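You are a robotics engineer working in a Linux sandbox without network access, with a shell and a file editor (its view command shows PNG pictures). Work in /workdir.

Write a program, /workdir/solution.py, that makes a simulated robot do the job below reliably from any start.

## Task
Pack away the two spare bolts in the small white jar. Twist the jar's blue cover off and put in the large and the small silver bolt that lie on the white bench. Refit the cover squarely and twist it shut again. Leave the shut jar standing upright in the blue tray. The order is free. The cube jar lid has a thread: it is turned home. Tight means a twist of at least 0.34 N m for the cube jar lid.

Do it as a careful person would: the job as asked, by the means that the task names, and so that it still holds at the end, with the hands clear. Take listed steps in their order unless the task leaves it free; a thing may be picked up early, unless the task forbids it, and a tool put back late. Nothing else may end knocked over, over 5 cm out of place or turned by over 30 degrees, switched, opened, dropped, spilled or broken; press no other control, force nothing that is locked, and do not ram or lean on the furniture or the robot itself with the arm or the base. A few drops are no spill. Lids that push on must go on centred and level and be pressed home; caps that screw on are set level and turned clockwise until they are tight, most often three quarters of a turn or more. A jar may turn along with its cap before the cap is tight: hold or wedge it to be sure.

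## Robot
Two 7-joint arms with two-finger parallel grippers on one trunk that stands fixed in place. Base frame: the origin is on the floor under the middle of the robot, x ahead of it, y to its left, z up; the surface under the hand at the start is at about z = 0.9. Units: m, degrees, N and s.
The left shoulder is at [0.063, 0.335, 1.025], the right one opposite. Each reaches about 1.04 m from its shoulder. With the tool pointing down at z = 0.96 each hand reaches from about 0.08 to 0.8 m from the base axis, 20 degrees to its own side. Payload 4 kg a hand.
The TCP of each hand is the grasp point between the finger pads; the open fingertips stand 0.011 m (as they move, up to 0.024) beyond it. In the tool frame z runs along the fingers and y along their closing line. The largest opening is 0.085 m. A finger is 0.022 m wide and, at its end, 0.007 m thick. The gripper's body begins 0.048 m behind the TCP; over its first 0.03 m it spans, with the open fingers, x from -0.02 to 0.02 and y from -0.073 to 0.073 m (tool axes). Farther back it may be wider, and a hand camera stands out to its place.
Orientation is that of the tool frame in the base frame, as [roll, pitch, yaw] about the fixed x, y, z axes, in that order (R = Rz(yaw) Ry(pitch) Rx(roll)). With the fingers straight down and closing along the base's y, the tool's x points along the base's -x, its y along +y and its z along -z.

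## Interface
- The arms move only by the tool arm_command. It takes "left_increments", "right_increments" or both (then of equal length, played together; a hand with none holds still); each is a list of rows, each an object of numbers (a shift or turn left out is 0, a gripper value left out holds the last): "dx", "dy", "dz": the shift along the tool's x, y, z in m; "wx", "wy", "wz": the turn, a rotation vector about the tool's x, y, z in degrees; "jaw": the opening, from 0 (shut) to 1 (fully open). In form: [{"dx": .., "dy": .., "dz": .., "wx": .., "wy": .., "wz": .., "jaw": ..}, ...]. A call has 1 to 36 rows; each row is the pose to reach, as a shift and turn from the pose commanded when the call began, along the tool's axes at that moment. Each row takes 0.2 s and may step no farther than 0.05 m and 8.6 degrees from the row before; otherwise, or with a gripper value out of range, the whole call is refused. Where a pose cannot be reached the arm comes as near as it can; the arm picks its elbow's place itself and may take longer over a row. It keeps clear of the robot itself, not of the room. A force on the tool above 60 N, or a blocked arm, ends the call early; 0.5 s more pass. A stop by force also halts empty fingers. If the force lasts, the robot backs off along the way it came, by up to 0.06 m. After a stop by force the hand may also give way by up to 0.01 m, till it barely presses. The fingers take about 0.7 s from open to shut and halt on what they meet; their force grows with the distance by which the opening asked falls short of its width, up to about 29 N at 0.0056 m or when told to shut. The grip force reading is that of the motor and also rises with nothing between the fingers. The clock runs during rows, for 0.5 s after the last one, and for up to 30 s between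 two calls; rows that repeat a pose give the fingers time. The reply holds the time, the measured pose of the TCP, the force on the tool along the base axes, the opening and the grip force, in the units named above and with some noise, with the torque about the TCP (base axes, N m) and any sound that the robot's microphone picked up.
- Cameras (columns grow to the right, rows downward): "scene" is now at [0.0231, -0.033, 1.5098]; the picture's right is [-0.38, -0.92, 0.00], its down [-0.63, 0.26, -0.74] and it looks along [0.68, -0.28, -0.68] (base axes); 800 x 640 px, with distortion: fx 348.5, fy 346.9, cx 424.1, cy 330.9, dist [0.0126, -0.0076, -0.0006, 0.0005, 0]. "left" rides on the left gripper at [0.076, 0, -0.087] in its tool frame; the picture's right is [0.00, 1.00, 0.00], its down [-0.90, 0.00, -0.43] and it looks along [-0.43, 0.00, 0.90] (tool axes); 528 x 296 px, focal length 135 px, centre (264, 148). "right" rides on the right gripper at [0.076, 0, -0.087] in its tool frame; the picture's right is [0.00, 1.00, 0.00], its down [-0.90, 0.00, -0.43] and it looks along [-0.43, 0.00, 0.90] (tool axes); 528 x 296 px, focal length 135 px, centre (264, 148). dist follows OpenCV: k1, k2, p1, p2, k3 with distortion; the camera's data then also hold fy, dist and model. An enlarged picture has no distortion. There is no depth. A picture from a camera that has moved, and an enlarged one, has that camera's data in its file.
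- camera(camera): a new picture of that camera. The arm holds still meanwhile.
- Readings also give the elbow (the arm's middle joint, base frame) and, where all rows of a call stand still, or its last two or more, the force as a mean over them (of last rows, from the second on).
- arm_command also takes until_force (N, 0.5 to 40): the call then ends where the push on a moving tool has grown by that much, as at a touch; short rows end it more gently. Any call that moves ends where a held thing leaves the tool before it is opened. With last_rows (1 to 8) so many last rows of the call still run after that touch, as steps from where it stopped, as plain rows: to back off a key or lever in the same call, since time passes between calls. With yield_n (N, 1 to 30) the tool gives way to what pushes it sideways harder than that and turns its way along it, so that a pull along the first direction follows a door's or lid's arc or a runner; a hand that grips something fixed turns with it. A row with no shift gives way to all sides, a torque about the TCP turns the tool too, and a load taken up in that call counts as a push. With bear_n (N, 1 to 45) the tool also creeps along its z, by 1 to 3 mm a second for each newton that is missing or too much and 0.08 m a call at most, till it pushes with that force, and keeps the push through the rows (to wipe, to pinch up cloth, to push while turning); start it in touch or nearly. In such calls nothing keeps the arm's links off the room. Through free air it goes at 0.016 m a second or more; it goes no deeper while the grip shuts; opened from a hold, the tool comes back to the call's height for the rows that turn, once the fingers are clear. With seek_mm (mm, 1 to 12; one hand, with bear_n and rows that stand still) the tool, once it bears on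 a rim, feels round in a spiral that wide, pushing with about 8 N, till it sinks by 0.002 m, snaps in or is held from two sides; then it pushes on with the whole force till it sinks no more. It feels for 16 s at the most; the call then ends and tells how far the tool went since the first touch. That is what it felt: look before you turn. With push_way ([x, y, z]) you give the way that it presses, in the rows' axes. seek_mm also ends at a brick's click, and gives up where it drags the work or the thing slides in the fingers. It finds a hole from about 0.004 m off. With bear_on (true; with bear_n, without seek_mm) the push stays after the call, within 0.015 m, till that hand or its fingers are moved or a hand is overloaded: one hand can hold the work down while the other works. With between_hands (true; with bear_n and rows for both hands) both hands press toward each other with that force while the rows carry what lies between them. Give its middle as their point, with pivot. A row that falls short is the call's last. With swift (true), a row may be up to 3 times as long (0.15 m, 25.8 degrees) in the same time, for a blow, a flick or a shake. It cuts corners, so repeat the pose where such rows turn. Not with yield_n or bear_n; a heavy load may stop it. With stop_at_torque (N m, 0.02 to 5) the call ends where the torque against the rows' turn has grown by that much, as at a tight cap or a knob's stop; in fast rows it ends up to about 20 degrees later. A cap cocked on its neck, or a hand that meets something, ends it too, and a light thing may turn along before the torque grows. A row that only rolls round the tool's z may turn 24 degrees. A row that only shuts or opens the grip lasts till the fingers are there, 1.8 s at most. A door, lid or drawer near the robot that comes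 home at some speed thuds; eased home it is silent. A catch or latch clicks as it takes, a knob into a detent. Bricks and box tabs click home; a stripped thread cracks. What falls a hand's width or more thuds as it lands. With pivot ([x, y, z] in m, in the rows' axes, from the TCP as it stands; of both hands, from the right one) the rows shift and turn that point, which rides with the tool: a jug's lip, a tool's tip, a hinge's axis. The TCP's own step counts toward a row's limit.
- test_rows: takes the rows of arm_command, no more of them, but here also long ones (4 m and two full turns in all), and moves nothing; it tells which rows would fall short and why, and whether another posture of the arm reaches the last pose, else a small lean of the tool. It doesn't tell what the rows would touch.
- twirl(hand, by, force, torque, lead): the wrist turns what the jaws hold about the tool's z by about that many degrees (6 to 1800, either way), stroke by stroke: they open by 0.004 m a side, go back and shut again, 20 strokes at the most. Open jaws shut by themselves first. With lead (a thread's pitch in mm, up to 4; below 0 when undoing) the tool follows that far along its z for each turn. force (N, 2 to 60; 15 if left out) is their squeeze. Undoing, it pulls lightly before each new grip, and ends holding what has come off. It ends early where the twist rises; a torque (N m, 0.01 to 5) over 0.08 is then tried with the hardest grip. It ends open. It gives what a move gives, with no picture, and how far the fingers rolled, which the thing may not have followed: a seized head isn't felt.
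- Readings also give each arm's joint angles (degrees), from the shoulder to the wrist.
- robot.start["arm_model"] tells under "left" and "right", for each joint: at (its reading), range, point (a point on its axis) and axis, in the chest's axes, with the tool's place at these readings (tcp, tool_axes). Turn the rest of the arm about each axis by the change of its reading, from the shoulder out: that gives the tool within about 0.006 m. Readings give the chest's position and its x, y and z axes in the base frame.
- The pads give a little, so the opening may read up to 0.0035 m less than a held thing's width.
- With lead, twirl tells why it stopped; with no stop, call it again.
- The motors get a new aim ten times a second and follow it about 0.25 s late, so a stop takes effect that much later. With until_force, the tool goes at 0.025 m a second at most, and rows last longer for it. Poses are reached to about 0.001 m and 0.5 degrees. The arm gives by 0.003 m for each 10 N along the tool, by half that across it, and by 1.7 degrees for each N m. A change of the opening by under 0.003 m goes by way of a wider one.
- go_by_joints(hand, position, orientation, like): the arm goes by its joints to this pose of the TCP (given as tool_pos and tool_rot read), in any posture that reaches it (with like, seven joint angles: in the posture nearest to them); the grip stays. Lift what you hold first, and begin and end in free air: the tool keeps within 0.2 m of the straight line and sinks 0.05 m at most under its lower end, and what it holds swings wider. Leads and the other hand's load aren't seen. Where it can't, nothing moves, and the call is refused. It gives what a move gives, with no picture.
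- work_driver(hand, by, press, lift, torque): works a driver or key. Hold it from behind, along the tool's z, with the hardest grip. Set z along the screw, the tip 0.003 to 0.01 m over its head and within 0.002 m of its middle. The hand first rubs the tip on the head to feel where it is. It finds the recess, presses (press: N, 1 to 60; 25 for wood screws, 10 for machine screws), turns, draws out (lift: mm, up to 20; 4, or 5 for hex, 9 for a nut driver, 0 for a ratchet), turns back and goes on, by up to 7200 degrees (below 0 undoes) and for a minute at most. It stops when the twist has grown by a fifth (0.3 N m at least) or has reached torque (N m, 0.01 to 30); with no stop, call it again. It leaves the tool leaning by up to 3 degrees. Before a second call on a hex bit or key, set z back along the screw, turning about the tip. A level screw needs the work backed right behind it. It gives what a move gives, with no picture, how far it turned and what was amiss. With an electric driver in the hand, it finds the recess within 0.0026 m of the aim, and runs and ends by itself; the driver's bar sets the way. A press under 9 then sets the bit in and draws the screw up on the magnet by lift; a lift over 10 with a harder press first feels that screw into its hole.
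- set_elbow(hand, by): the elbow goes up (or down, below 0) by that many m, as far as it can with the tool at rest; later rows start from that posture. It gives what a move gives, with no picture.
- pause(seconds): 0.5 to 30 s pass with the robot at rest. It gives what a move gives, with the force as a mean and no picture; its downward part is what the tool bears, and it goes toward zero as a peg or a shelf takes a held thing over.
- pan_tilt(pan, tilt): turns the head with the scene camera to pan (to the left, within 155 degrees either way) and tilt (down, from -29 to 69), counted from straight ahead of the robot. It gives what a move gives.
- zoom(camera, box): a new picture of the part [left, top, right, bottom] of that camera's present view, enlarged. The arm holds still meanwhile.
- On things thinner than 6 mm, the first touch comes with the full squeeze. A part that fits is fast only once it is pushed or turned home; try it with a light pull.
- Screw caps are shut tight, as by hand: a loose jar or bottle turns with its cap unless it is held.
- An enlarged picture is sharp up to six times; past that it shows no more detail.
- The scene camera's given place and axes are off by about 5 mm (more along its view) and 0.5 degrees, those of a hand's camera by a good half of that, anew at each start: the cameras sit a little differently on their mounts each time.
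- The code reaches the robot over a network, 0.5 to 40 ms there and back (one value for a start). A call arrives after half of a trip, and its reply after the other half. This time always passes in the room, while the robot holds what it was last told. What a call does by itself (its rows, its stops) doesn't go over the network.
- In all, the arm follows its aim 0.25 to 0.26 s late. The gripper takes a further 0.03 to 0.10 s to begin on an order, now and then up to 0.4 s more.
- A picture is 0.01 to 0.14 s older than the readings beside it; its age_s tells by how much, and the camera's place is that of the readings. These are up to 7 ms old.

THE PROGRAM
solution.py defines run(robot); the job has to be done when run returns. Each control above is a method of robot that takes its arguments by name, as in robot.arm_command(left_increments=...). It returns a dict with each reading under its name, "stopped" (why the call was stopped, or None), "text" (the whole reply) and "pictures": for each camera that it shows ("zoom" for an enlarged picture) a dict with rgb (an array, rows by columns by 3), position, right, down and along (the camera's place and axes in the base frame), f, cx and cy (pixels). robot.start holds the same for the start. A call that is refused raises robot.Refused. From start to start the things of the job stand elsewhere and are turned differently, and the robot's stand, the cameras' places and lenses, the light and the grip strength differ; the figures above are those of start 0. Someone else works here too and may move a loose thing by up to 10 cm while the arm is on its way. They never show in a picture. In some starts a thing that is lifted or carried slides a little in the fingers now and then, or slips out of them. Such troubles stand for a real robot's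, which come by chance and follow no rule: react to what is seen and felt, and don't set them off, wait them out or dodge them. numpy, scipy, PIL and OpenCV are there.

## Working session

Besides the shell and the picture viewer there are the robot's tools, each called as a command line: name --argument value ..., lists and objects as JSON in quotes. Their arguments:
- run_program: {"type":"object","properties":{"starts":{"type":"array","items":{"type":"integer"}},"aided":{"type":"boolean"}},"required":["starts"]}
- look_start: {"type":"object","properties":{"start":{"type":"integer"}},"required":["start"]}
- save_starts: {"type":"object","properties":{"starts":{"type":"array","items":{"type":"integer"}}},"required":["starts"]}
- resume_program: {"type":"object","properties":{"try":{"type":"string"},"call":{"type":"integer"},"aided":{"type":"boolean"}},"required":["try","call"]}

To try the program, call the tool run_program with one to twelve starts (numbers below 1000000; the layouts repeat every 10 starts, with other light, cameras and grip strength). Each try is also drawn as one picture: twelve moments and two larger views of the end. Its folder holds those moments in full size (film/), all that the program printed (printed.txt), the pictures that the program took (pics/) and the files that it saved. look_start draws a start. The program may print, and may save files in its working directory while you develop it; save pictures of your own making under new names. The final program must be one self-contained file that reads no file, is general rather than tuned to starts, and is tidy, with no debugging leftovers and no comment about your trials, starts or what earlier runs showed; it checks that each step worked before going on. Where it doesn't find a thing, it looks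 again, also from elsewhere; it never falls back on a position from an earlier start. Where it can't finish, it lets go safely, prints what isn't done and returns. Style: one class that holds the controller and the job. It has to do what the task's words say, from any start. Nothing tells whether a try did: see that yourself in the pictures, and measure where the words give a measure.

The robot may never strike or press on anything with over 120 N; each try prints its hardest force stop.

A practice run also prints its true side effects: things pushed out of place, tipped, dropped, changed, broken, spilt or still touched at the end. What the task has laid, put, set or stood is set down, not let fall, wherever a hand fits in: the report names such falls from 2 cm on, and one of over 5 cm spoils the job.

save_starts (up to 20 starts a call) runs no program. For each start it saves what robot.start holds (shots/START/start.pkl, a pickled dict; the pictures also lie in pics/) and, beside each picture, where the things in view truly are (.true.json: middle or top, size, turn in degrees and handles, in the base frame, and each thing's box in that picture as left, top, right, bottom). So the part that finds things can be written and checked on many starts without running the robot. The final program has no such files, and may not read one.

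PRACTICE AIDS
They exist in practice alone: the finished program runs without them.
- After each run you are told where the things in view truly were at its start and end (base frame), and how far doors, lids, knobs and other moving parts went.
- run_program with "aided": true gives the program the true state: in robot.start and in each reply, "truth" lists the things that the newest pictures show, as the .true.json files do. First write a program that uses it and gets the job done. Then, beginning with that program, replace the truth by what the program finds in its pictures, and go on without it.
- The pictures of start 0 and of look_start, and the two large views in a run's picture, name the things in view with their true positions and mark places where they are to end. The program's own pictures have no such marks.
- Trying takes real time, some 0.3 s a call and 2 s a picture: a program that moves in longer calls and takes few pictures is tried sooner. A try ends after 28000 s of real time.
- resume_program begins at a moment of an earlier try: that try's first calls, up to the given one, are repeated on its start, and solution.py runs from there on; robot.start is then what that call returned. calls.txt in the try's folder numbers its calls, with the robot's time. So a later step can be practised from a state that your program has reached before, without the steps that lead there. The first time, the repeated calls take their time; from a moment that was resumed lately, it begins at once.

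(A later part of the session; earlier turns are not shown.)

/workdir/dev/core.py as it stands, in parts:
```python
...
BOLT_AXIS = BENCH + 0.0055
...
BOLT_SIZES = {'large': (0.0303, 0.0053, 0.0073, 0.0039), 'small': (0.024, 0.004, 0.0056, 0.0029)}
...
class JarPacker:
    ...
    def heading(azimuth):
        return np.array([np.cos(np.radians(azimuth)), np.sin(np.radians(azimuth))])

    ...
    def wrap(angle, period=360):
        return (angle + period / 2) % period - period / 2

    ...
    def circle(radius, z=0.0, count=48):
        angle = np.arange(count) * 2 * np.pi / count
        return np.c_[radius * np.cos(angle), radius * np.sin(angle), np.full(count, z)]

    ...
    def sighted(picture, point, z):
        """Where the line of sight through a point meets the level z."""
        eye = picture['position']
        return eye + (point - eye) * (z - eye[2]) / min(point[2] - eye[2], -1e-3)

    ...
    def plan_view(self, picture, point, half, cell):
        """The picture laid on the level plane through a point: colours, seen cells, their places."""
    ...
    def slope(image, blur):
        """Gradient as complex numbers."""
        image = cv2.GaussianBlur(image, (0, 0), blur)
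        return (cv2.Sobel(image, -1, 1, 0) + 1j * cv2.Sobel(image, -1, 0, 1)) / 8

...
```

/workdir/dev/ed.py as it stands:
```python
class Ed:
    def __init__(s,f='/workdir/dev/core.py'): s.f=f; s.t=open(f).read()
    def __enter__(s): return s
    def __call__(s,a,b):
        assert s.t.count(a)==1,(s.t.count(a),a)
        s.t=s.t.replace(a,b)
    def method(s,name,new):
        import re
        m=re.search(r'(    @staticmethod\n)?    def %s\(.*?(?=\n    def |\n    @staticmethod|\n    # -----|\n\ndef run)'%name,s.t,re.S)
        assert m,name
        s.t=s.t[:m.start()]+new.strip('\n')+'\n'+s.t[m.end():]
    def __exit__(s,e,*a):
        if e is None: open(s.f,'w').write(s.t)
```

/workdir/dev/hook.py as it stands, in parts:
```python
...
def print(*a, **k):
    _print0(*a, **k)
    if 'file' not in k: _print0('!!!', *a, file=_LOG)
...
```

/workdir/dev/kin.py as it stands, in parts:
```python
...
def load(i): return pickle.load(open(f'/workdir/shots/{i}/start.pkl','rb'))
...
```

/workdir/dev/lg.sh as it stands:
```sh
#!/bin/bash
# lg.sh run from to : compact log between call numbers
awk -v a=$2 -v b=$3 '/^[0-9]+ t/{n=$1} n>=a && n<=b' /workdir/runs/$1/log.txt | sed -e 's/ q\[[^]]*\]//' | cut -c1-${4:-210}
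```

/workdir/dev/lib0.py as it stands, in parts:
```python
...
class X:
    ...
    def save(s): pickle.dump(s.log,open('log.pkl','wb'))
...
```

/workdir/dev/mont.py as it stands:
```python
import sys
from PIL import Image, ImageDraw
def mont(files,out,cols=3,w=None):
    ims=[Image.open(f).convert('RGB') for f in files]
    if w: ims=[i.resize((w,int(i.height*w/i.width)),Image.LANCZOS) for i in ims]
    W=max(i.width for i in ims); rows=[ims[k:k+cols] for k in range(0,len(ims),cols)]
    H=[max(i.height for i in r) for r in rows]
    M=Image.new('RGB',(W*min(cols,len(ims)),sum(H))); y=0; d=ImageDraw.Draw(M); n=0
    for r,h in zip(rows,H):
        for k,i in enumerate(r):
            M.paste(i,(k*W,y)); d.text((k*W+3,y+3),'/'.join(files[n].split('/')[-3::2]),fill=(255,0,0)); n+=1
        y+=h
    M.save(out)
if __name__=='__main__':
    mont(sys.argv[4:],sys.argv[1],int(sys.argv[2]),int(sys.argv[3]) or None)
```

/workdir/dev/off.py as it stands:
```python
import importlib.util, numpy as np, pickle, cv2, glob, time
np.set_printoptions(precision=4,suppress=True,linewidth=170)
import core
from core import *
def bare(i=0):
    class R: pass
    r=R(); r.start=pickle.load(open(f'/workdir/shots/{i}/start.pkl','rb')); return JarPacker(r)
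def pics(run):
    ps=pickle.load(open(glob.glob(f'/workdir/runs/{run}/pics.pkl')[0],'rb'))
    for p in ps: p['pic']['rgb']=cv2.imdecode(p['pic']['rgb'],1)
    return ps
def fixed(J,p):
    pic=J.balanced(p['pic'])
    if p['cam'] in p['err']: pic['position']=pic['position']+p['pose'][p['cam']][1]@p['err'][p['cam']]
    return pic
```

```bash
cd /workdir/runs; python3 ../dev/ev.py 016 | cut -c1-200; grep -h -A1 'take_bolt/look' 016_start36/log.txt | grep '=' ; echo; grep -h 'find_bolt' 01[346]_*/log.txt | awk '{print substr($3,2,4)}' | sort | uniq -c | tr '\n' ' '; cd ../dev; python3 - <<'E'
from off import *
from PIL import Image
J=bare(); fs=[]
for r in ('016_start36','014_start26'):
    P=pics(r)
    for i,p in enumerate(P):
        if 'take_bolt' in p['stack'] and p['cam']=='left' and len([f for f in fs if r in f])<2:
            f=f'/tmp/f_{r}_{i}.png'; Image.fromarray(p['pic']['rgb']).save(f); fs.append(f)
import mont; mont.mont(fs,'/tmp/m.png',2,640)
E
```

```text
016_start33 332 s 
016_start34 336 s 
016_start35 323 s 112 seek | 112 shut_jar/seat_lid :stopped in row 2 (right hand): it sank and bears again, or is held fr
016_start36 544 s 85 Looking again: a bolt is no longer where it was seen | 125 Looking again: a bolt is not to be found | 135 Looking again: a bolt is no longer where it was seen | 175 Looking again:
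016_start37 346 s 121 seek | 121 shut_jar/seat_lid :stopped in row 2 (right hand): it sank and bears again, or is held fr
016_start38 386 s 64 open_jar/hover/move :stopped in row 6 (right hand): the held thing left the tool; the comm | 64 Looking again: the lid slipped out of the fingers | 146 seek | 146 shut_jar/seat_li
016_start39 329 s 
016_start40 424 s 74 Looking again: the lid slipped out of the fingers
016_start41 333 s 
016_start42 377 s 77 refused go_by_joints it found no way there; nothing moved
016_start43 353 s 118 seek
016_start44 342 s 
    = find_bolt  (0.5936 [0.5408 -0.1692] 345.0000 (0.0240 0.0040 0.0056 0.0029)) cpu1.0
    = find_bolt  (0.5663 [0.5408 -0.1692] 345.0000 (0.0240 0.0040 0.0056 0.0029)) cpu0.1
    = find_bolt  (0.2679 [0.4366 0.3108] 112.5000 (0.0240 0.0040 0.0056 0.0029)) cpu1.0
    = find_bolt  (0.2721 [0.4366 0.3107] 120.0000 (0.0240 0.0040 0.0056 0.0029)) cpu0.9
    = find_bolt  (0.2563 [0.4378 0.3155] 292.5000 (0.0303 0.0053 0.0073 0.0039)) cpu1.2
    = find_bolt  (0.2460 [0.4366 0.3107] 120.0000 (0.0240 0.0040 0.0056 0.0029)) cpu0.9
    = find_bolt  (0.2675 [0.4366 0.3108] 112.5000 (0.0240 0.0040 0.0056 0.0029)) cpu0.8

      1 0.24       1 0.25       2 0.26       1 0.27       1 0.33       6 0.34       3 0.35       8 0.36       6 0.37       5 0.38       5 0.39       2 0.40       3 0.41       7 0.42       2 0.43       1 0.44       3 0.45       6 0.46       2 0.47       2 0.48       4 0.49       3 0.50       8 0.51       5 0.53       3 0.54       1 0.55       3 0.56       5 0.57       2 0.58       3 0.59       2 0.60       1 0.61 
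```

View /tmp/m.png

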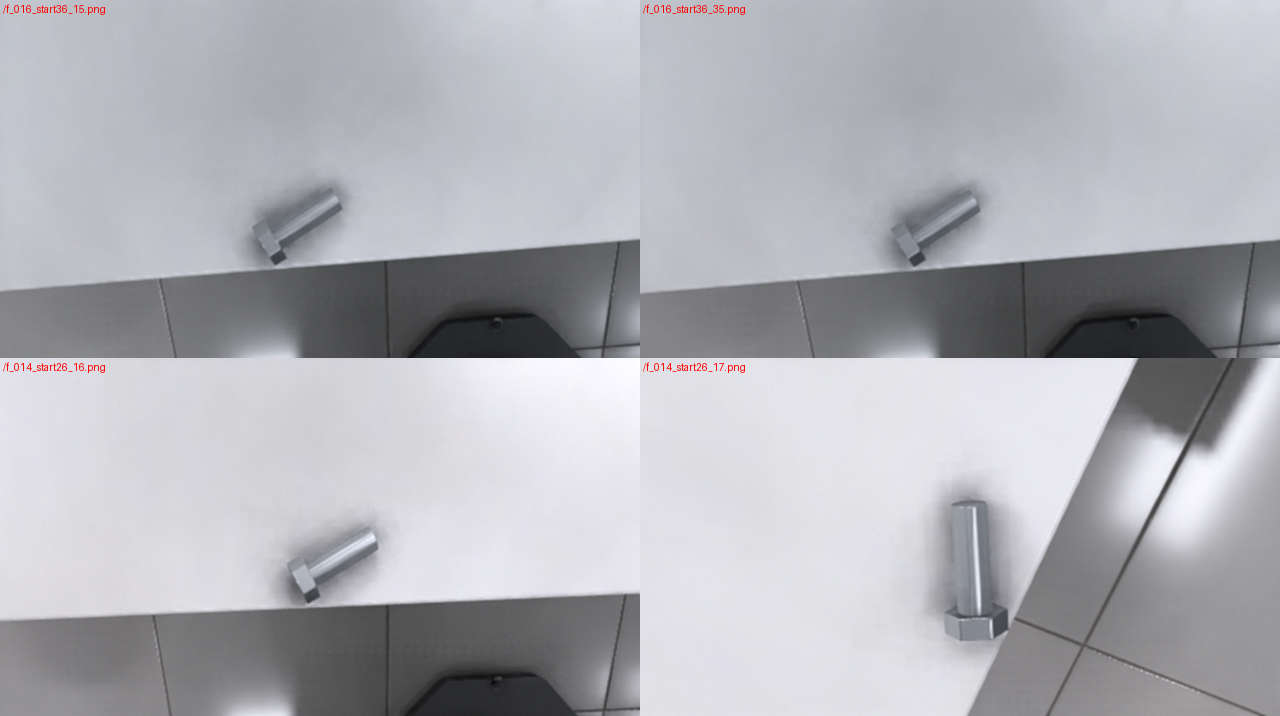

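```bash
cd /workdir/dev; cat > bs.py <<'E'
# bolt test set
from off import *
import os,sys,pickle
L={0:((.536,.107,171),(.397,-.138,-38)),1:((.408,.275,26),(.381,.07,-40)),2:((.675,.259,-98),(.439,.016,166)),3:((.46,.27,-168),(.46,-.064,-111)),4:((.671,.213,68),(.642,-.15,-65)),5:((.349,-.007,-8),(.508,-.04,133)),6:((.435,.315,-64),(.54,-.169,-14)),7:((.411,.113,-129),(.62,.024,None)),8:((.507,.155,11),(.458,.123,169)),9:((.411,.247,1),(.408,-.054,50))}
J=bare(); S=[]
for r in sorted(os.listdir('/workdir/runs')):
    if not r.startswith(tuple(sys.argv[1:])): continue
    P=pics(r); k=int(r.split('start')[1])%10; cnt=0
    for p in P:
        if 'take_bolt' in p['stack']:
            cnt+=1
            if cnt>4: break
            pic=fixed(J,p)
            c=J.sighted(pic,pic['position']+pic['along'],BOLT_AXIS) if 0 else None
            tcp,ax=p['pose'][p['cam']]
            c=tcp[:2]+(0.076*ax[:2,0] if 'look_down' in p['stack'] else 0)
            j=int(np.argmin([np.hypot(*(c-b[:2])) for b in L[k]]))
            pic['rgb']=pic['rgb'].astype('f2')
            S.append((r,'down' if 'look_down' in p['stack'] else 'obl',j,L[k][j],pic))
pickle.dump(S,open('bolts.pkl','wb')); print(len(S))
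E
python3 bs.py 013 014 016; cat > bt.py <<'E'
from off import *
import pickle
S=pickle.load(open('bolts.pkl','rb'))
for s in S: s[4]['rgb']=s[4]['rgb'].astype('f4')
J=bare()
if __name__=='__main__':
    from PIL import Image
    tiles=[]
    for j in (0,1):
        acc=[]
        for r,kind,jj,(x,y,a),pic in S:
            if jj!=j or kind!='down' or a is None: continue
            rgb,seen,pl=J.plan_view(pic,np.r_[x,y,BOLT_AXIS],0.024,0.0003)
            M=cv2.getRotationMatrix2D((80,80),a,1); acc.append(cv2.warpAffine(rgb,M,(161,161))[35:126])
        tiles+= acc[:24]
    im=np.vstack([np.hstack(tiles[i:i+8]) for i in range(0,len(tiles)//8*8,8)])
    Image.fromarray(np.clip(im,0,255).astype('u1')).save('/tmp/m.png')
E
python3 bt.py
```

```text
104
```

View /tmp/m.png

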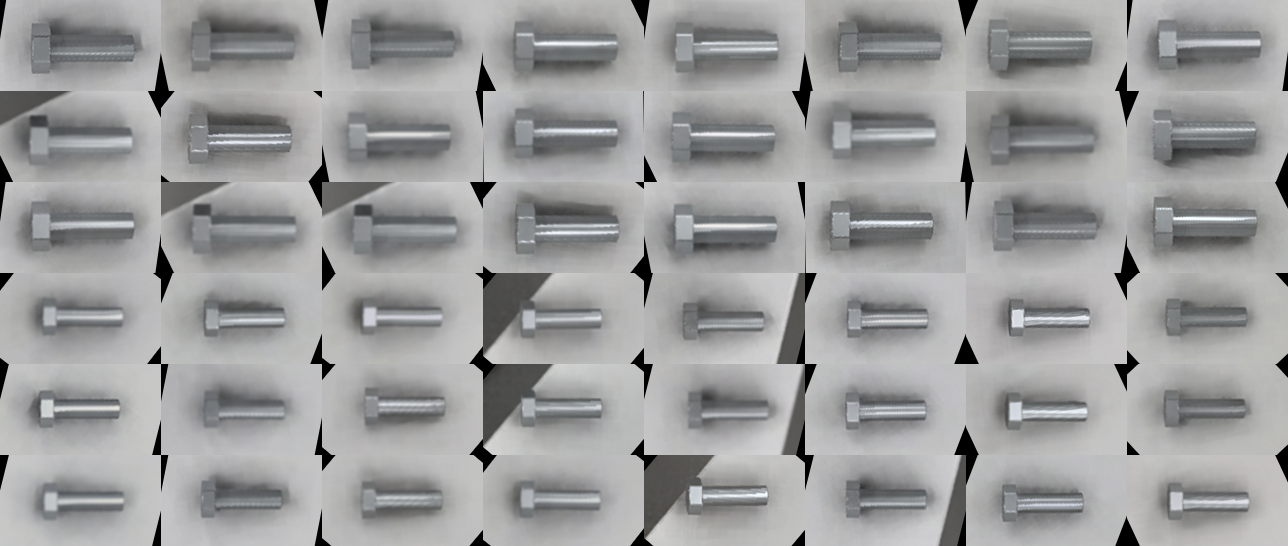

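```bash
cd /workdir/dev; cat > bt2.py <<'E'
from bt import *
import itertools,functools
cell=0.0006
V=[]
for r,kind,j,(x,y,a),pic in S:
    if a is None: continue
    rgb,seen,pl=J.plan_view(pic,np.r_[x,y,BOLT_AXIS],0.026+0.007,cell)
    V.append((r,kind,j,a,np.log(rgb.mean(2)+25),seen,np.r_[x,y,BOLT_AXIS]-pic['position']))
def pattern(size,az,sight,pb,band,bw):
    length, head, head_radius, shank_radius = size
    reach, fine = int(0.026 / cell), 3
    shape = np.zeros((fine * (2 * reach + 1),) * 2, 'u1')
    along, across = J.heading(az), J.heading(az + 90)
    for section, ends in ((J.circle(head_radius, count=6), (0, head)),(J.circle(shank_radius, count=16), (head, length))):
        flat = np.outer(section[:, 0], across) - np.outer(section[:, 1], sight[:2] / sight[2])
        corners = np.vstack([flat + (end - length / 2) * along for end in ends])
        cv2.fillConvexPoly(shape, cv2.convexHull(np.round((corners / cell + reach) * fine + 1).astype('i4')), 255)
    shape = cv2.resize(shape, None, fx=1 / fine, fy=1 / fine, interpolation=cv2.INTER_AREA)
    edges = J.slope(shape.astype('f4'), pb) ** 2
    edges /= np.abs(edges).sum()
    away = cv2.distanceTransform((shape < 128).astype('u1'), cv2.DIST_L2, 3) * cell
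    b = (away > band[0]) & (away < band[1])
    return np.dstack([edges.real, edges.imag, -bw * b / b.sum()]).astype('f4')
def field(grey,seen,hp,bl,sat):
    e=(J.slope(grey - cv2.GaussianBlur(grey, (0, 0), hp), bl) * seen) ** 2
    e/=np.abs(e)+sat**2
    return np.dstack([e.real,e.imag,np.abs(e)]).astype('f4')
def ev(hp=2,bl=.7,sat=.012,pb=.6,band=(.002,.006),bw=.7,sizes=tuple(BOLT_SIZES.values()),wt=(1,1),show=False):
    R=[]
    for r,kind,j,a,grey,seen,sight in V:
        F=field(grey,seen,hp,bl,sat)
        sc=lambda k,az: wt[k]*cv2.matchTemplate(F,pattern(sizes[k],az,sight,pb,band,bw),cv2.TM_CCORR).max()
        R.append((j,sc(j,a),sc(1-j,a),max(sc(0,a+180),sc(1,a+180))))
    R=np.array(R)
    if show: return R
    return ' '.join('%s: min %.2f mean %.2f ratio-size %.2f ratio-flip %.2f/%.2f'%('LS'[j],m[:,1].min(),m[:,1].mean(),(m[:,1]/m[:,2]).min(),(m[:,1]/m[:,3]).min(),(m[:,1]/m[:,3]).mean()) for j in (0,1) for m in [R[R[:,0]==j]])
if __name__=='__main__':
    print('base',ev())
    for k,vs in dict(hp=(1.3,3,5),bl=(.5,1),sat=(.005,.008,.02),pb=(.4,.9),band=((.003,.007),(.0015,.004)),bw=(0,.35,1)).items():
        for v in vs: print(k,v,ev(**{k:v}))
    base=[list(s) for s in BOLT_SIZES.values()]
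    for i in range(4):
        for d in (-.0004,.0004,.0008):
            s=[list(b) for b in base]; s[0][i]+=d; s[1][i]+=d
            print('dim',i,d,ev(sizes=s))
E
time python3 bt2.py
```

```text
base L: min 0.31 mean 0.42 ratio-size 1.10 ratio-flip 0.93/1.44 S: min 0.44 mean 0.53 ratio-size 1.20 ratio-flip 1.31/1.81
hp 1.3 L: min 0.30 mean 0.40 ratio-size 0.93 ratio-flip 0.90/1.34 S: min 0.40 mean 0.52 ratio-size 1.27 ratio-flip 1.38/1.82
hp 3 L: min 0.29 mean 0.40 ratio-size 1.12 ratio-flip 0.90/1.43 S: min 0.41 mean 0.52 ratio-size 1.16 ratio-flip 1.38/1.84
hp 5 L: min 0.27 mean 0.38 ratio-size 0.98 ratio-flip 0.91/1.41 S: min 0.33 mean 0.48 ratio-size 1.16 ratio-flip 1.26/1.94
bl 0.5 L: min 0.29 mean 0.41 ratio-size 1.09 ratio-flip 0.93/1.49 S: min 0.40 mean 0.52 ratio-size 1.12 ratio-flip 1.37/1.86
bl 1 L: min 0.32 mean 0.42 ratio-size 1.05 ratio-flip 0.93/1.38 S: min 0.43 mean 0.53 ratio-size 1.27 ratio-flip 1.30/1.77
sat 0.005 L: min 0.20 mean 0.32 ratio-size 1.17 ratio-flip 0.92/1.55 S: min 0.32 mean 0.43 ratio-size 0.95 ratio-flip 1.29/1.91
sat 0.008 L: min 0.27 mean 0.39 ratio-size 1.21 ratio-flip 0.92/1.50 S: min 0.39 mean 0.51 ratio-size 1.07 ratio-flip 1.29/1.84
sat 0.02 L: min 0.31 mean 0.40 ratio-size 0.92 ratio-flip 0.88/1.32 S: min 0.40 mean 0.51 ratio-size 1.36 ratio-flip 1.32/1.75
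pb 0.4 L: min 0.33 mean 0.43 ratio-size 1.07 ratio-flip 0.96/1.45 S: min 0.45 mean 0.55 ratio-size 1.19 ratio-flip 1.28/1.82
pb 0.9 L: min 0.27 mean 0.39 ratio-size 1.10 ratio-flip 0.89/1.44 S: min 0.40 mean 0.51 ratio-size 1.20 ratio-flip 1.35/1.80
band (0.003, 0.007) L: min 0.34 mean 0.46 ratio-size 1.03 ratio-flip 0.98/1.41 S: min 0.47 mean 0.57 ratio-size 1.28 ratio-flip 1.30/1.71
band (0.0015, 0.004) L: min 0.22 mean 0.33 ratio-size 0.91 ratio-flip 0.78/1.46 S: min 0.33 mean 0.46 ratio-size 0.99 ratio-flip 1.28/1.94
bw 0 L: min 0.45 mean 0.55 ratio-size 0.83 ratio-flip 0.80/1.09 S: min 0.55 mean 0.65 ratio-size 1.33 ratio-flip 1.18/1.41
bw 0.35 L: min 0.39 mean 0.49 ratio-size 0.93 ratio-flip 0.86/1.23 S: min 0.50 mean 0.59 ratio-size 1.27 ratio-flip 1.23/1.57
bw 1 L: min 0.23 mean 0.36 ratio-size 1.40 ratio-flip 0.91/1.78 S: min 0.35 mean 0.49 ratio-size 1.13 ratio-flip 1.41/2.15
dim 0 -0.0004 L: min 0.28 mean 0.41 ratio-size 1.17 ratio-flip 0.93/1.44 S: min 0.42 mean 0.53 ratio-size 1.18 ratio-flip 1.35/1.79
dim 0 0.0004 L: min 0.33 mean 0.42 ratio-size 1.08 ratio-flip 0.91/1.41 S: min 0.42 mean 0.53 ratio-size 1.17 ratio-flip 1.26/1.79
dim 0 0.0008 L: min 0.32 mean 0.42 ratio-size 0.97 ratio-flip 0.87/1.38 S: min 0.41 mean 0.52 ratio-size 1.13 ratio-flip 1.26/1.75
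dim 1 -0.0004 L: min 0.33 mean 0.41 ratio-size 1.02 ratio-flip 0.91/1.40 S: min 0.43 mean 0.53 ratio-size 1.12 ratio-flip 1.30/1.76
dim 1 0.0004 L: min 0.29 mean 0.42 ratio-size 1.13 ratio-flip 0.92/1.45 S: min 0.42 mean 0.53 ratio-size 1.25 ratio-flip 1.32/1.83
dim 1 0.0008 L: min 0.28 mean 0.41 ratio-size 1.07 ratio-flip 0.92/1.44 S: min 0.39 mean 0.52 ratio-size 1.28 ratio-flip 1.34/1.84
dim 2 -0.0004 L: min 0.28 mean 0.40 ratio-size 0.98 ratio-flip 0.81/1.29 S: min 0.42 mean 0.53 ratio-size 1.10 ratio-flip 1.28/1.68
dim 2 0.0004 L: min 0.31 mean 0.42 ratio-size 1.18 ratio-flip 1.01/1.50 S: min 0.41 mean 0.51 ratio-size 1.29 ratio-flip 1.26/1.81
dim 2 0.0008 L: min 0.29 mean 0.40 ratio-size 1.10 ratio-flip 1.01/1.48 S: min 0.37 mean 0.48 ratio-size 1.36 ratio-flip 1.18/1.76
dim 3 -0.0004 L: min 0.30 mean 0.39 ratio-size 1.12 ratio-flip 0.86/1.46 S: min 0.38 mean 0.51 ratio-size 1.22 ratio-flip 1.42/1.87
dim 3 0.0004 L: min 0.31 mean 0.40 ratio-size 1.09 ratio-flip 1.09/1.41 S: min 0.41 mean 0.54 ratio-size 1.43 ratio-flip 1.31/1.78
dim 3 0.0008 L: min 0.27 mean 0.39 ratio-size 0.97 ratio-flip 1.04/1.33 S: min 0.33 mean 0.47 ratio-size 1.39 ratio-flip 1.26/1.66
real	1m16.019s
user	1m7.667s
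sys	0m0.480s
```

```bash
cd /workdir/dev; cat > bt3.py <<'E'
from bt2 import *
def pattern(size,az,sight,pb,band,bw,rw):
    length, head, head_radius, shank_radius = size
    reach, fine = int(0.026 / cell), 3
    shape = np.zeros((fine * (2 * reach + 1),) * 2, 'u1')
    along, across = J.heading(az), J.heading(az + 90)
    for section, ends in ((J.circle(head_radius, count=6), (0, head)),(J.circle(shank_radius, count=16), (head, length))):
        flat = np.outer(section[:, 0], across) - np.outer(section[:, 1], sight[:2] / sight[2])
        corners = np.vstack([flat + (end - length / 2) * along for end in ends])
        cv2.fillConvexPoly(shape, cv2.convexHull(np.round((corners / cell + reach) * fine + 1).astype('i4')), 255)
    shape = cv2.resize(shape, None, fx=1 / fine, fy=1 / fine, interpolation=cv2.INTER_AREA)
    edges = J.slope(shape.astype('f4'), pb) ** 2
    edges /= np.abs(edges).sum()
    away = cv2.distanceTransform((shape < 128).astype('u1'), cv2.DIST_L2, 3) * cell
    b = (away > band[0]) & (away < band[1])
    return np.dstack([edges.real, edges.imag, -bw * b / b.sum(), rw*(shape/shape.sum()-b/b.sum())]).astype('f4')
def field(grey,seen,hp,bl,sat,ds):
    e=(J.slope(grey - cv2.GaussianBlur(grey, (0, 0), hp), bl) * seen) ** 2
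    e/=np.abs(e)+sat**2
    o=cv2.morphologyEx(grey,cv2.MORPH_OPEN,np.ones((7,7),'u1'))
    dark=np.clip((cv2.morphologyEx(o,cv2.MORPH_CLOSE,np.ones((35,35),'u1'))-o)/ds,0,1)
    return np.dstack([e.real,e.imag,np.abs(e),dark]).astype('f4')
SZ=((0.0303,0.0053,0.0075,0.0042),(0.024,0.004,0.0057,0.0032))
def ev(hp=2,bl=.8,sat=.011,pb=.45,band=(.0025,.0065),bw=.8,sizes=SZ,wt=(1,1),rw=0,ds=.3,off=2.5,show=False):
    R=[]
    for r,kind,j,a,grey,seen,sight in V:
        F=field(grey,seen,hp,bl,sat,ds)
        sc=lambda k,az: wt[k]*cv2.matchTemplate(F,pattern(sizes[k],az,sight,pb,band,bw,rw),cv2.TM_CCORR).max()
        R.append((j,min(sc(j,a+off),sc(j,a-off)),sc(1-j,a),max(sc(0,a+180),sc(1,a+180))))
    R=np.array(R)
    if show: return R
    return ' '.join('%s: min %.2f mean %.2f size %.2f flip %.2f/%.2f'%('LS'[j],m[:,1].min(),m[:,1].mean(),(m[:,1]/m[:,2]).min(),(m[:,1]/m[:,3]).min(),(m[:,1]/m[:,3]).mean()) for j in (0,1) for m in [R[R[:,0]==j]])
if __name__=='__main__':
    print('base',ev())
    for k in (dict(rw=.3),dict(rw=.3,ds=.45),dict(rw=.6,ds=.45),dict(rw=.3,ds=.45,band=(.0015,.005)),dict(wt=(1.15,1)),dict(wt=(1.15,1),rw=.3,ds=.45),dict(wt=(1.12,1),rw=.3,ds=.6),dict(wt=(1.12,1),rw=.3,ds=.45,bw=.5)): print(k,ev(**k))
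E
time python3 bt3.py
```

```text
base L: min 0.24 mean 0.37 size 1.08 flip 0.87/1.29 S: min 0.37 mean 0.50 size 1.23 flip 1.09/1.59
{'rw': 0.3} L: min 0.44 mean 0.57 size 1.05 flip 0.91/1.30 S: min 0.59 mean 0.72 size 1.13 flip 1.11/1.43
{'rw': 0.3, 'ds': 0.45} L: min 0.41 mean 0.56 size 1.02 flip 0.89/1.27 S: min 0.59 mean 0.73 size 1.18 flip 1.11/1.43
{'rw': 0.6, 'ds': 0.45} L: min 0.53 mean 0.75 size 1.00 flip 0.90/1.25 S: min 0.82 mean 0.96 size 1.16 flip 1.12/1.34
{'rw': 0.3, 'ds': 0.45, 'band': (0.0015, 0.005)} L: min 0.31 mean 0.44 size 1.02 flip 0.77/1.26 S: min 0.51 mean 0.63 size 1.06 flip 1.12/1.55
{'wt': (1.15, 1)} L: min 0.28 mean 0.43 size 1.24 flip 1.00/1.40 S: min 0.37 mean 0.50 size 1.07 flip 1.09/1.54
{'wt': (1.15, 1), 'rw': 0.3, 'ds': 0.45} L: min 0.47 mean 0.65 size 1.18 flip 1.03/1.36 S: min 0.59 mean 0.73 size 1.02 flip 1.11/1.41
{'wt': (1.12, 1), 'rw': 0.3, 'ds': 0.6} L: min 0.42 mean 0.59 size 1.15 flip 1.01/1.36 S: min 0.56 mean 0.70 size 1.07 flip 1.11/1.43
{'wt': (1.12, 1), 'rw': 0.3, 'ds': 0.45, 'bw': 0.5} L: min 0.53 mean 0.68 size 1.05 flip 1.00/1.26 S: min 0.64 mean 0.77 size 1.08 flip 1.09/1.36
real	0m36.485s
user	0m33.322s
sys	0m0.518s
```

```bash
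cd /workdir/dev; python3 - <<'E'
from ed import Ed
with Ed() as rep:
    rep("BOLT_SIZES = {'large': (0.0303, 0.0053, 0.0073, 0.0039), 'small': (0.024, 0.004, 0.0056, 0.0029)}","BOLT_SIZES = ((0.0303, 0.0053, 0.0075, 0.0041), (0.024, 0.004, 0.0057, 0.0031))")
    rep.method('bolt_pattern','''
    def bolt_pattern(self, size, axis, sight, cell):
        """Weights for the edges and the shade of a bolt, and for a band round it that should be bare."""
        length, head, head_radius, shank_radius = size
        reach, fine = int(0.026 / cell), 3
        shape = np.zeros((fine * (2 * reach + 1),) * 2, 'u1')
        for section, ends in ((self.circle(head_radius, count=6), (0, head)),
                              (self.circle(shank_radius, count=16), (head, length))):
            corners = np.vstack([section + (0, 0, end - length / 2) for end in ends]) @ axis.T
            flat = corners[:, :2] - np.outer(corners[:, 2], sight[:2] / sight[2])
            cv2.fillConvexPoly(shape, cv2.convexHull(np.round((flat / cell + reach) * fine + 1).astype('i4')), 255)
        shape = cv2.resize(shape, None, fx=1 / fine, fy=1 / fine, interpolation=cv2.INTER_AREA)
        edges = self.slope(shape.astype('f4'), 0.5) ** 2
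        edges /= np.abs(edges).sum()
        away = cv2.distanceTransform((shape < 128).astype('u1'), cv2.DIST_L2, 3) * cell
        band = (away > 0.0025) & (away < 0.0065)
        band = band / band.sum()
        weights = np.dstack([edges.real, edges.imag, -0.8 * band, 0.3 * (shape / shape.sum() - band)])
        return (weights * np.sqrt(length / BOLT_SIZES[0][0])).astype('f4')
''')
    rep.method('find_bolt','''
    def find_bolt(self, picture, xy, half, azimuths):
        """Best match of a lying bolt: (score, place, azimuth from head to tip, size)."""
        cell, point = 0.0006, np.r_[xy, BOLT_AXIS]
        rgb, seen, places = self.plan_view(picture, point, half + 0.026, cell)
        grey = np.log(rgb.mean(2) + 25)
        edges = (self.slope(grey - cv2.GaussianBlur(grey, (0, 0), 2), 0.8) * seen) ** 2
        edges /= np.abs(edges) + 0.011 ** 2
        matt = cv2.morphologyEx(grey, cv2.MORPH_OPEN, np.ones((7, 7), 'u1'))
        shade = np.minimum(cv2.morphologyEx(matt, cv2.MORPH_BLACKHAT, np.ones((35, 35), 'u1')) / 0.45, 1)
        field = np.dstack([edges.real, edges.imag, np.abs(edges), shade]).astype('f4')
        matches = []
        for size in BOLT_SIZES:
            for azimuth in azimuths:
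                axis = Rotation.from_euler('zyz', (90, 90, azimuth), degrees=True).as_matrix()
                pattern = self.bolt_pattern(size, axis, point - picture['position'], cell)
                _, score, _, (u, v) = cv2.minMaxLoc(cv2.matchTemplate(field, pattern, cv2.TM_CCORR))
                matches.append((score, places[v + len(pattern) // 2, u + len(pattern) // 2], azimuth, size))
        return max(matches, key=lambda match: match[0])
''')
E
cat > bt4.py <<'E'
from bt import *
print(Rotation.from_euler('zyz',(90,90,30),degrees=True).as_matrix().round(2))
R=[]
for r,kind,j,(x,y,a),pic in S:
    az=np.arange(0,360,6.) if kind=='down' or a is None else np.add.outer((a,a+180),np.arange(-5,6,2.5)).ravel()
    s,p,ax,size=J.find_bolt(pic,np.array([x,y])+.004,0.03 if kind=='down' else .01,az)
    R.append((j,kind=='down',s,np.hypot(p[0]-x,p[1]-y)*1000,abs(J.wrap(ax-(ax if a is None else a))),size==BOLT_SIZES[j]))
    if R[-1][3]>2 or R[-1][4]>6 or not R[-1][5] or s<.42: print(r,kind,np.array(R[-1],float))
R=np.array(R,float); print(np.percentile(R[:,2],(0,5,50,100)))
P=pics('016_start36'); N=[]
rng=np.random.default_rng(0)
for p in P[16:34]:
    if 'search' in p['stack'] and 'look_down' in p['stack']:
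        pic=fixed(J,p); tcp,ax=p['pose'][p['cam']]; c=tcp[:2]+0.076*ax[:2,0]
        for d in ((0,0),(.08,.08),(.08,-.08),(-.05,0)):
            s,pl,a,size=J.find_bolt(pic,c+d,.04,np.arange(0,360,12.)); N.append((s,*pl))
print(np.array(sorted(N)[::-1][:14]).round(3).tolist())
E
time python3 bt4.py
```

```text
[[-0.5  -0.    0.87]
 [ 0.87  0.    0.5 ]
 [-0.    1.    0.  ]]
014_start20 down [0.     1.     0.579  2.2361 3.     1.    ]
014_start21 down [0.     1.     0.6299 2.8071 2.     1.    ]
014_start22 down [0.     1.     0.5134 1.6125 8.     1.    ]
014_start24 down [0.     1.     0.7467 2.1541 2.     1.    ]
014_start24 obl [0.     0.     0.5577 2.3409 0.     1.    ]
014_start27 down [0.     1.     0.6278 2.126  3.     1.    ]
014_start28 obl [0.     0.     0.5922 2.1541 0.     1.    ]
014_start31 down [0.     1.     0.5844 2.6077 2.     1.    ]
014_start32 down [0.     1.     0.6213 3.3526 2.     1.    ]
016_start34 down [0.     1.     0.6617 2.01   2.     1.    ]
016_start34 obl [0.     0.     0.5921 2.8284 2.5    1.    ]
016_start36 down [0.     1.     0.4154 1.2806 2.     1.    ]
016_start37 down [0.     1.     0.6115 2.6077 3.     1.    ]
016_start37 obl [0.     0.     0.58   2.6306 0.     1.    ]
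016_start39 obl [0.     0.     0.6477 2.01   2.5    1.    ]
016_start40 down [0.     1.     0.5518 2.4166 3.     1.    ]
[0.4154 0.5273 0.6611 0.8221]
[[0.533, 0.436, 0.314], [0.273, 0.551, -0.321], [0.272, 0.348, -0.109], [0.268, 0.519, -0.243], [0.261, 0.333, 0.084], [0.225, 0.51, -0.25], [0.221, 0.546, -0.332], [0.221, 0.408, 0.112], [0.216, 0.329, -0.33], [0.212, 0.492, -0.087], [0.209, 0.583, 0.053], [0.191, 0.486, -0.039], [0.188, 0.563, 0.026], [0.181, 0.408, -0.163]]
real	2m31.674s
user	2m11.411s
sys	0m1.043s
```

```bash
cd /workdir/runs; ../dev/lg.sh 016_start38 60 78 170 | grep -v -e 'let_go' -e 'find_mouth' -e find_specks; echo; ../dev/lg.sh 016_start40 70 90 170| grep -v -e 'let_go' -e 'find_mouth' -e find_specks; echo;  grep -B3 -A3 refused 016_start42/log.txt | cut -c1-220; grep -h 'seat_lid.*first touch\|seat_lid r' -B1 -A1 016_start3[578]/log.txt 016_start43/log.txt | sed -e 's/ q\[[^]]*\]//' | cut -c1-130
```

```text
60 t120 open_jar/regrip_lid/grip/jaws r p[0.5404 -0.0607 0.9863] az-122 F[-0.2 -0.9 -0.1] T[-0.03 -0.02 0.0] w0.0683
61 t124 open_jar/turn_lid/move r p[0.5402 -0.0602 0.9867] az-45 F[0.6 -0.4 3.3] T[0.03 0.02 -0.02] w0.0683
    = turn_lid  (77.0000 False) cpu0.0
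62 t126 open_jar/move r p[0.5399 -0.0605 1.0003] az-45 F[0.3 -0.1 0.4] T[-0.01 -0.01 0.01] w0.0683
    = lid_place  [0.4300 -0.1200] cpu0.0
63 t127 open_jar/hover/rise/move r p[0.5402 -0.0603 1.0109] az-45 F[0.4 -0.2 0.3] T[0.0 0.03 -0.02] w0.0683
64 t130 open_jar/hover/move r p[0.4304 -0.1203 1.0113] az-30 F[0.5 -0.3 -0.4] T[0.03 0.0 -0.03] w0.0000 STOP:stopped in row 6 (right hand): the held thing left the tool; 
!!! Looking again: the lid slipped out of the fingers
74 t150 survey
75 t150 survey/look
76 t150 survey/look
77 t150 survey/look
    = find_blue lid (0e-6 None) cpu0.0
    = find_blue lid (0.9228 [0.4424 -0.1038 0.9067]) cpu0.1
    = find_blue lid (0e-6 None) cpu0.1
    = find_blue tray (0e-6 None) cpu0.0
    = find_blue tray (0e-6 None) cpu0.1
    = find_blue tray (0.9917 [0.4246 -0.4665 0.9421 -0.1508]) cpu0.2
    = survey jar [0.5397 -0.0600] lid [0.4372 -0.1025] tray [0.4319 -0.4750 -0.1508] bolts ([0.4562 0.1287] [0.5006 0.1609])
78 t157 make_room/lift_jar/measure/look_down/hover/swing_upright/swing r p[0.4743 -0.0973 1.1096] az30 F[-0.2 1.1 -0.3] T[-0.01 0.0 0.0] w0.0118

70 t149 open_jar/turn_lid/move r p[0.4388 0.0718 0.9862] az-45 F[-3.2 0.3 2.7] T[-0.05 0.13 -0.01] w0.0689
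    = turn_lid  (72.8465 False) cpu0.0
71 t152 open_jar/move r p[0.4405 0.0722 0.9997] az-45 F[0.1 0.2 0.7] T[0.0 0.01 -0.02] w0.0689
    = lid_place  [0.4700 -0.0500] cpu0.0
72 t153 open_jar/hover/rise/move r p[0.4402 0.0713 1.0106] az-45 F[0.2 0.1 -0.4] T[-0.01 -0.01 0.0] w0.0689
73 t155 open_jar/hover/move r p[0.4705 -0.0495 1.0105] az-40 F[-0.3 -0.1 -0.2] T[-0.02 0.02 0.01] w0.0689
74 t159 open_jar/lower r p[0.4696 -0.0502 0.9377] az-40 F[0.2 0.1 1.7] T[0.01 0.02 0.0] w0.0000 STOP:stopped in row 17 (right hand): the force on the tool changed by as m
!!! Looking again: the lid slipped out of the fingers
84 t180 survey
85 t180 survey/look
86 t180 survey/look
87 t180 survey/look
    = find_blue lid (0e-6 None) cpu0.0
    = find_blue lid (0.9452 [0.4991 -0.0465 0.8992]) cpu0.3
    = find_blue lid (0e-6 None) cpu0.1
    = find_blue tray (0e-6 None) cpu0.0
    = find_blue tray (0.5229 [0.5215 -0.3060 0.9328 -0.3119]) cpu0.4
    = find_blue tray (0.8340 [0.5230 -0.3034 0.9321 -0.3148]) cpu0.3
    = survey jar [0.4400 0.0715] lid [0.4873 -0.0453] tray [0.5231 -0.3034 -0.3148] bolts ([0.4025 -0.1301] [0.5459 0.1098])
88 t188 make_room/lift_jar/measure/look_down/hover/swing_upright/swing l p[0.3776 0.1145 1.1098] az-35 F[0.0 0.0 0.2] T[0.06 0.02 -0.01] w0.0854
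89 t190 make_room/lift_jar/measure/look_down/hover/move l p[0.3775 0.1161 1.0247] az-35 F[-0.1 -0.2 0.5] T[0.04 0.01 0.0] w0.0854
90 t190 make_room/lift_jar/measure/look_down/look

75 t161 open_jar/unclamp/move l p[0.5302 0.1442 0.9575] az-90 F[0.9 0.1 0.2] T[-0.01 0.02 0.01] w0.0850 q[-43 60 -52 98 -36 53 123]
76 t164 open_jar/unclamp/move l p[0.531 0.295 1.0957] az-90 F[-0.5 -0.8 -0.4] T[-0.04 0.03 0.02] w0.0850 q[-56 50 -53 80 -33 83 109]
77 t165 open_jar/unclamp/park/move l p[0.5306 0.2942 1.1104] az-90 F[0.0 -0.4 -0.5] T[0.01 0.0 -0.02] w0.0850 q[-56 50 -53 79 -33 84 108]
!!! refused go_by_joints it found no way there; nothing moved
78 t166 open_jar/unclamp/park/swing_upright/swing/move l p[0.4713 0.3844 1.1308] az-90 F[-0.3 0.9 -0.4] T[0.01 0.0 -0.01] w0.0850 q[-67 48 -53 77 -31 96 109]
79 t170 open_jar/unclamp/park/swing_upright/swing l p[0.3596 0.5502 1.1706] az-24 F[-0.9 -0.4 -0.1] T[-0.02 -0.03 0.0] w0.0850 q[-36 8 0 75 0 97 60]
80 t171 pack_bolt/take_bolt/look_down/hover/park/move r p[0.5303 -0.0503 1.11] az-44 F[-0.3 0.0 -0.6] T[-0.02 0.01 0.01] w0.0852 q[34 34 8 48 -5 99 -72]
111 t215 shut_jar/seat_lid/lower r p[0.4746 0.0493 0.9914] az-45 F[0.0 -0.1 1.4] T[-0.01 0.04 0.01] w0.0683 STOP:stopped in row 10
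112 t222 shut_jar/seat_lid r p[0.4727 0.0517 0.9837] az-45 F[-0.4 0.5 1.5] T[0.0 0.04 -0.01] w0.0683 STOP:stopped in row 2 (right 
113 t223 shut_jar/seat_lid/rise/move r p[0.4727 0.0518 0.9837] az-45 F[0.0 -0.4 0.7] T[0.01 -0.01 -0.02] w0.0683
--
120 t236 shut_jar/seat_lid/lower r p[0.523 -0.0006 0.9941] az-45 F[-0.1 -0.5 0.5] T[0.02 0.02 -0.01] w0.0689 STOP:stopped in row 8
121 t243 shut_jar/seat_lid r p[0.5189 0.0035 0.987] az-45 F[0.2 0.0 1.7] T[-0.02 -0.05 -0.02] w0.0689 STOP:stopped in row 2 (right
122 t244 shut_jar/seat_lid/rise/move r p[0.519 0.0036 0.987] az-45 F[0.5 0.3 0.2] T[-0.02 -0.03 0.0] w0.0689
--
145 t273 shut_jar/seat_lid/lower r p[0.5593 -0.0516 0.9937] az-45 F[-0.1 -0.9 0.4] T[-0.03 0.03 0.01] w0.0685 STOP:stopped in row 
146 t282 shut_jar/seat_lid r p[0.5556 -0.0467 0.9864] az-45 F[-0.1 -0.1 0.5] T[-0.04 -0.04 0.01] w0.0685 STOP:stopped in row 2 (ri
147 t283 shut_jar/seat_lid/rise/move r p[0.5557 -0.0469 0.9864] az-45 F[-0.8 0.6 0.7] T[0.02 -0.02 0.01] w0.0685
--
117 t230 shut_jar/seat_lid/lower r p[0.4741 0.0502 0.9933] az-45 F[0.7 0.9 1.0] T[0.0 0.02 -0.04] w0.0684 STOP:stopped in row 10 (
118 t248 shut_jar/seat_lid r p[0.4753 0.049 0.9859] az-45 F[-1.3 0.4 8.5] T[0.05 0.05 -0.01] w0.0684 ['the right tool went since t
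119 t250 shut_jar/seat_lid/rise/move r p[0.4749 0.0485 0.986] az-45 F[0.6 1.4 3.5] T[0.12 -0.05 0.02] w0.0684
```

```bash
cd /workdir/runs; for r in 016_start35 016_start37 016_start38 016_start43 016_start33 016_start39; do echo $r; grep -A14 'take_lid/take/grip' $r/log.txt | grep -e 'take/grip' -e ' = find_m' -e '= lid_in' -e 'seat_lid/move' -e 'seat_lid/lower' -e 'seat_lid r' | sed -e 's/ q\[[^]]*\]//' | cut -c1-100; grep -B3 'take_lid/jaws' $r/log.txt | grep find_blue;  grep 'clamp/grip' $r/log.txt | tail -1 | cut -c1-130; done
```

```text
016_start35
105 t206 shut_jar/take_lid/take/grip/jaws r p[0.4011 -0.1012 0.919] az35 F[0.4 0.6 0.3] T[0.01 -0.05
    = find_mouth  (0.9623 [0.4730 0.0498]) cpu0.1
    = lid_in_hand  [-0.0007 -0.0000 0.0023] cpu0.1
110 t213 shut_jar/seat_lid/move r p[0.4751 0.0502 1.0257] az-45 F[0.5 -0.2 -0.6] T[0.01 -0.02 0.0] w
111 t215 shut_jar/seat_lid/lower r p[0.4746 0.0493 0.9914] az-45 F[0.0 -0.1 1.4] T[-0.01 0.04 0.01] 
112 t222 shut_jar/seat_lid r p[0.4727 0.0517 0.9837] az-45 F[-0.4 0.5 1.5] T[0.0 0.04 -0.01] w0.0683
    = find_blue lid (1.0000 [0.4008 -0.1011 0.9134]) cpu0.2
119 t237 shut_jar/clamp/grip/jaws l p[0.4722 0.0578 0.9342] az-90 F[1.2 1.1 0.1] T[-0.35 0.22 -0.03] w0.0594 q[-38 62 -55 112 -49 
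016_start37
114 t227 shut_jar/take_lid/take/grip/jaws r p[0.4606 -0.1086 0.9193] az30 F[-0.9 0.7 0.2] T[-0.01 -0
    = find_mouth  (0.9569 [0.5217 -0.0005]) cpu0.1
    = lid_in_hand  [-0.0009 0.0000 0.0048] cpu0.1
119 t234 shut_jar/seat_lid/move r p[0.5219 -0.0022 1.0251] az-45 F[-0.2 -0.5 -0.1] T[0.01 0.02 0.01]
120 t236 shut_jar/seat_lid/lower r p[0.523 -0.0006 0.9941] az-45 F[-0.1 -0.5 0.5] T[0.02 0.02 -0.01]
121 t243 shut_jar/seat_lid r p[0.5189 0.0035 0.987] az-45 F[0.2 0.0 1.7] T[-0.02 -0.05 -0.02] w0.068
    = find_blue lid (1.0000 [0.4605 -0.1087 0.9135]) cpu0.1
128 t259 shut_jar/clamp/grip/jaws l p[0.5186 0.0089 0.935] az-90 F[0.5 0.9 -0.1] T[-0.06 -0.02 -0.02] w0.0589 q[-27 61 -50 103 -54
016_start38
139 t264 shut_jar/take_lid/take/grip/jaws r p[0.4371 -0.1092 0.919] az31 F[0.4 -1.3 -0.1] T[-0.01 0.
    = find_mouth  (0.9430 [0.5600 -0.0508]) cpu0.1
    = lid_in_hand  [0.0008 -0.0000 0.0050] cpu0.1
144 t271 shut_jar/seat_lid/move r p[0.5597 -0.0513 1.0245] az-45 F[0.1 -1.2 -0.2] T[0.0 0.01 0.02] w
145 t273 shut_jar/seat_lid/lower r p[0.5593 -0.0516 0.9937] az-45 F[-0.1 -0.9 0.4] T[-0.03 0.03 0.01
146 t282 shut_jar/seat_lid r p[0.5556 -0.0467 0.9864] az-45 F[-0.1 -0.1 0.5] T[-0.04 -0.04 0.01] w0.
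    = find_blue lid (1.0000 [0.4379 -0.1082 0.9139]) cpu0.1
153 t297 shut_jar/clamp/grip/jaws l p[0.5566 -0.0434 0.9342] az-89 F[0.0 0.8 0.6] T[0.0 -0.02 0.0] w0.0598 q[-15 60 -42 94 -62 42 
016_start43
111 t221 shut_jar/take_lid/take/grip/jaws r p[0.4227 -0.1508 0.9186] az27 F[-0.2 -0.5 0.5] T[0.01 -0
    = find_mouth  (0.9597 [0.4734 0.0504]) cpu0.1
    = lid_in_hand  [-0.0014 -0.0000 0.0066] cpu0.1
116 t228 shut_jar/seat_lid/move r p[0.4744 0.0491 1.0235] az-45 F[0.0 -0.6 0.5] T[0.05 -0.06 0.03] w
117 t230 shut_jar/seat_lid/lower r p[0.4741 0.0502 0.9933] az-45 F[0.7 0.9 1.0] T[0.0 0.02 -0.04] w0
118 t248 shut_jar/seat_lid r p[0.4753 0.049 0.9859] az-45 F[-1.3 0.4 8.5] T[0.05 0.05 -0.01] w0.0684
    = find_blue lid (1.0000 [0.4229 -0.1507 0.9137]) cpu0.1
125 t264 shut_jar/clamp/grip/jaws l p[0.474 0.0539 0.9353] az-90 F[0.1 -0.2 0.0] T[-0.01 -0.04 0.03] w0.0591 q[-37 62 -55 112 -50 
016_start33
111 t220 shut_jar/take_lid/take/grip/jaws r p[0.5499 -0.0495 0.919] az0 F[-0.9 -0.1 -0.4] T[-0.01 0.
    = find_mouth  (0.9671 [0.4733 0.0482]) cpu0.1
    = lid_in_hand  [0.0004 -0.0000 0.0051] cpu0.1
116 t226 shut_jar/seat_lid/move r p[0.4714 0.0478 1.0249] az-45 F[0.4 -0.1 -0.6] T[0.01 -0.01 0.0] w
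117 t229 shut_jar/seat_lid/lower r p[0.4723 0.0488 0.9868] az-45 F[-1.1 0.1 0.5] T[-0.03 0.0 -0.01] 
    = find_blue lid (1.0000 [0.5500 -0.0493 0.9131]) cpu0.0
123 t244 shut_jar/clamp/grip/jaws l p[0.4727 0.0524 0.9347] az-90 F[-1.2 0.3 -0.4] T[-0.04 0.01 0.01] w0.0592 q[-37 62 -56 112 -50
016_start39
111 t219 shut_jar/take_lid/take/grip/jaws r p[0.5217 -0.0298 0.9189] az34 F[-0.4 -0.5 1.0] T[0.04 0.
    = find_mouth  (0.9597 [0.5194 0.0984]) cpu0.1
    = lid_in_hand  [0.0001 0.0000 0.0048] cpu0.1
116 t226 shut_jar/seat_lid/move r p[0.5178 0.0976 1.0254] az-45 F[0.0 -1.0 -1.2] T[0.0 -0.01 -0.01] 
117 t230 shut_jar/seat_lid/lower r p[0.5182 0.0988 0.9865] az-45 F[0.5 -0.4 0.4] T[0.02 0.0 0.02] w0
    = find_blue lid (1.0000 [0.5216 -0.0303 0.9139]) cpu0.1
123 t244 shut_jar/clamp/grip/jaws l p[0.5186 0.1028 0.9347] az-90 F[0.7 0.7 0.0] T[0.02 -0.08 -0.01] w0.0593 q[-39 62 -51 102 -41 
```

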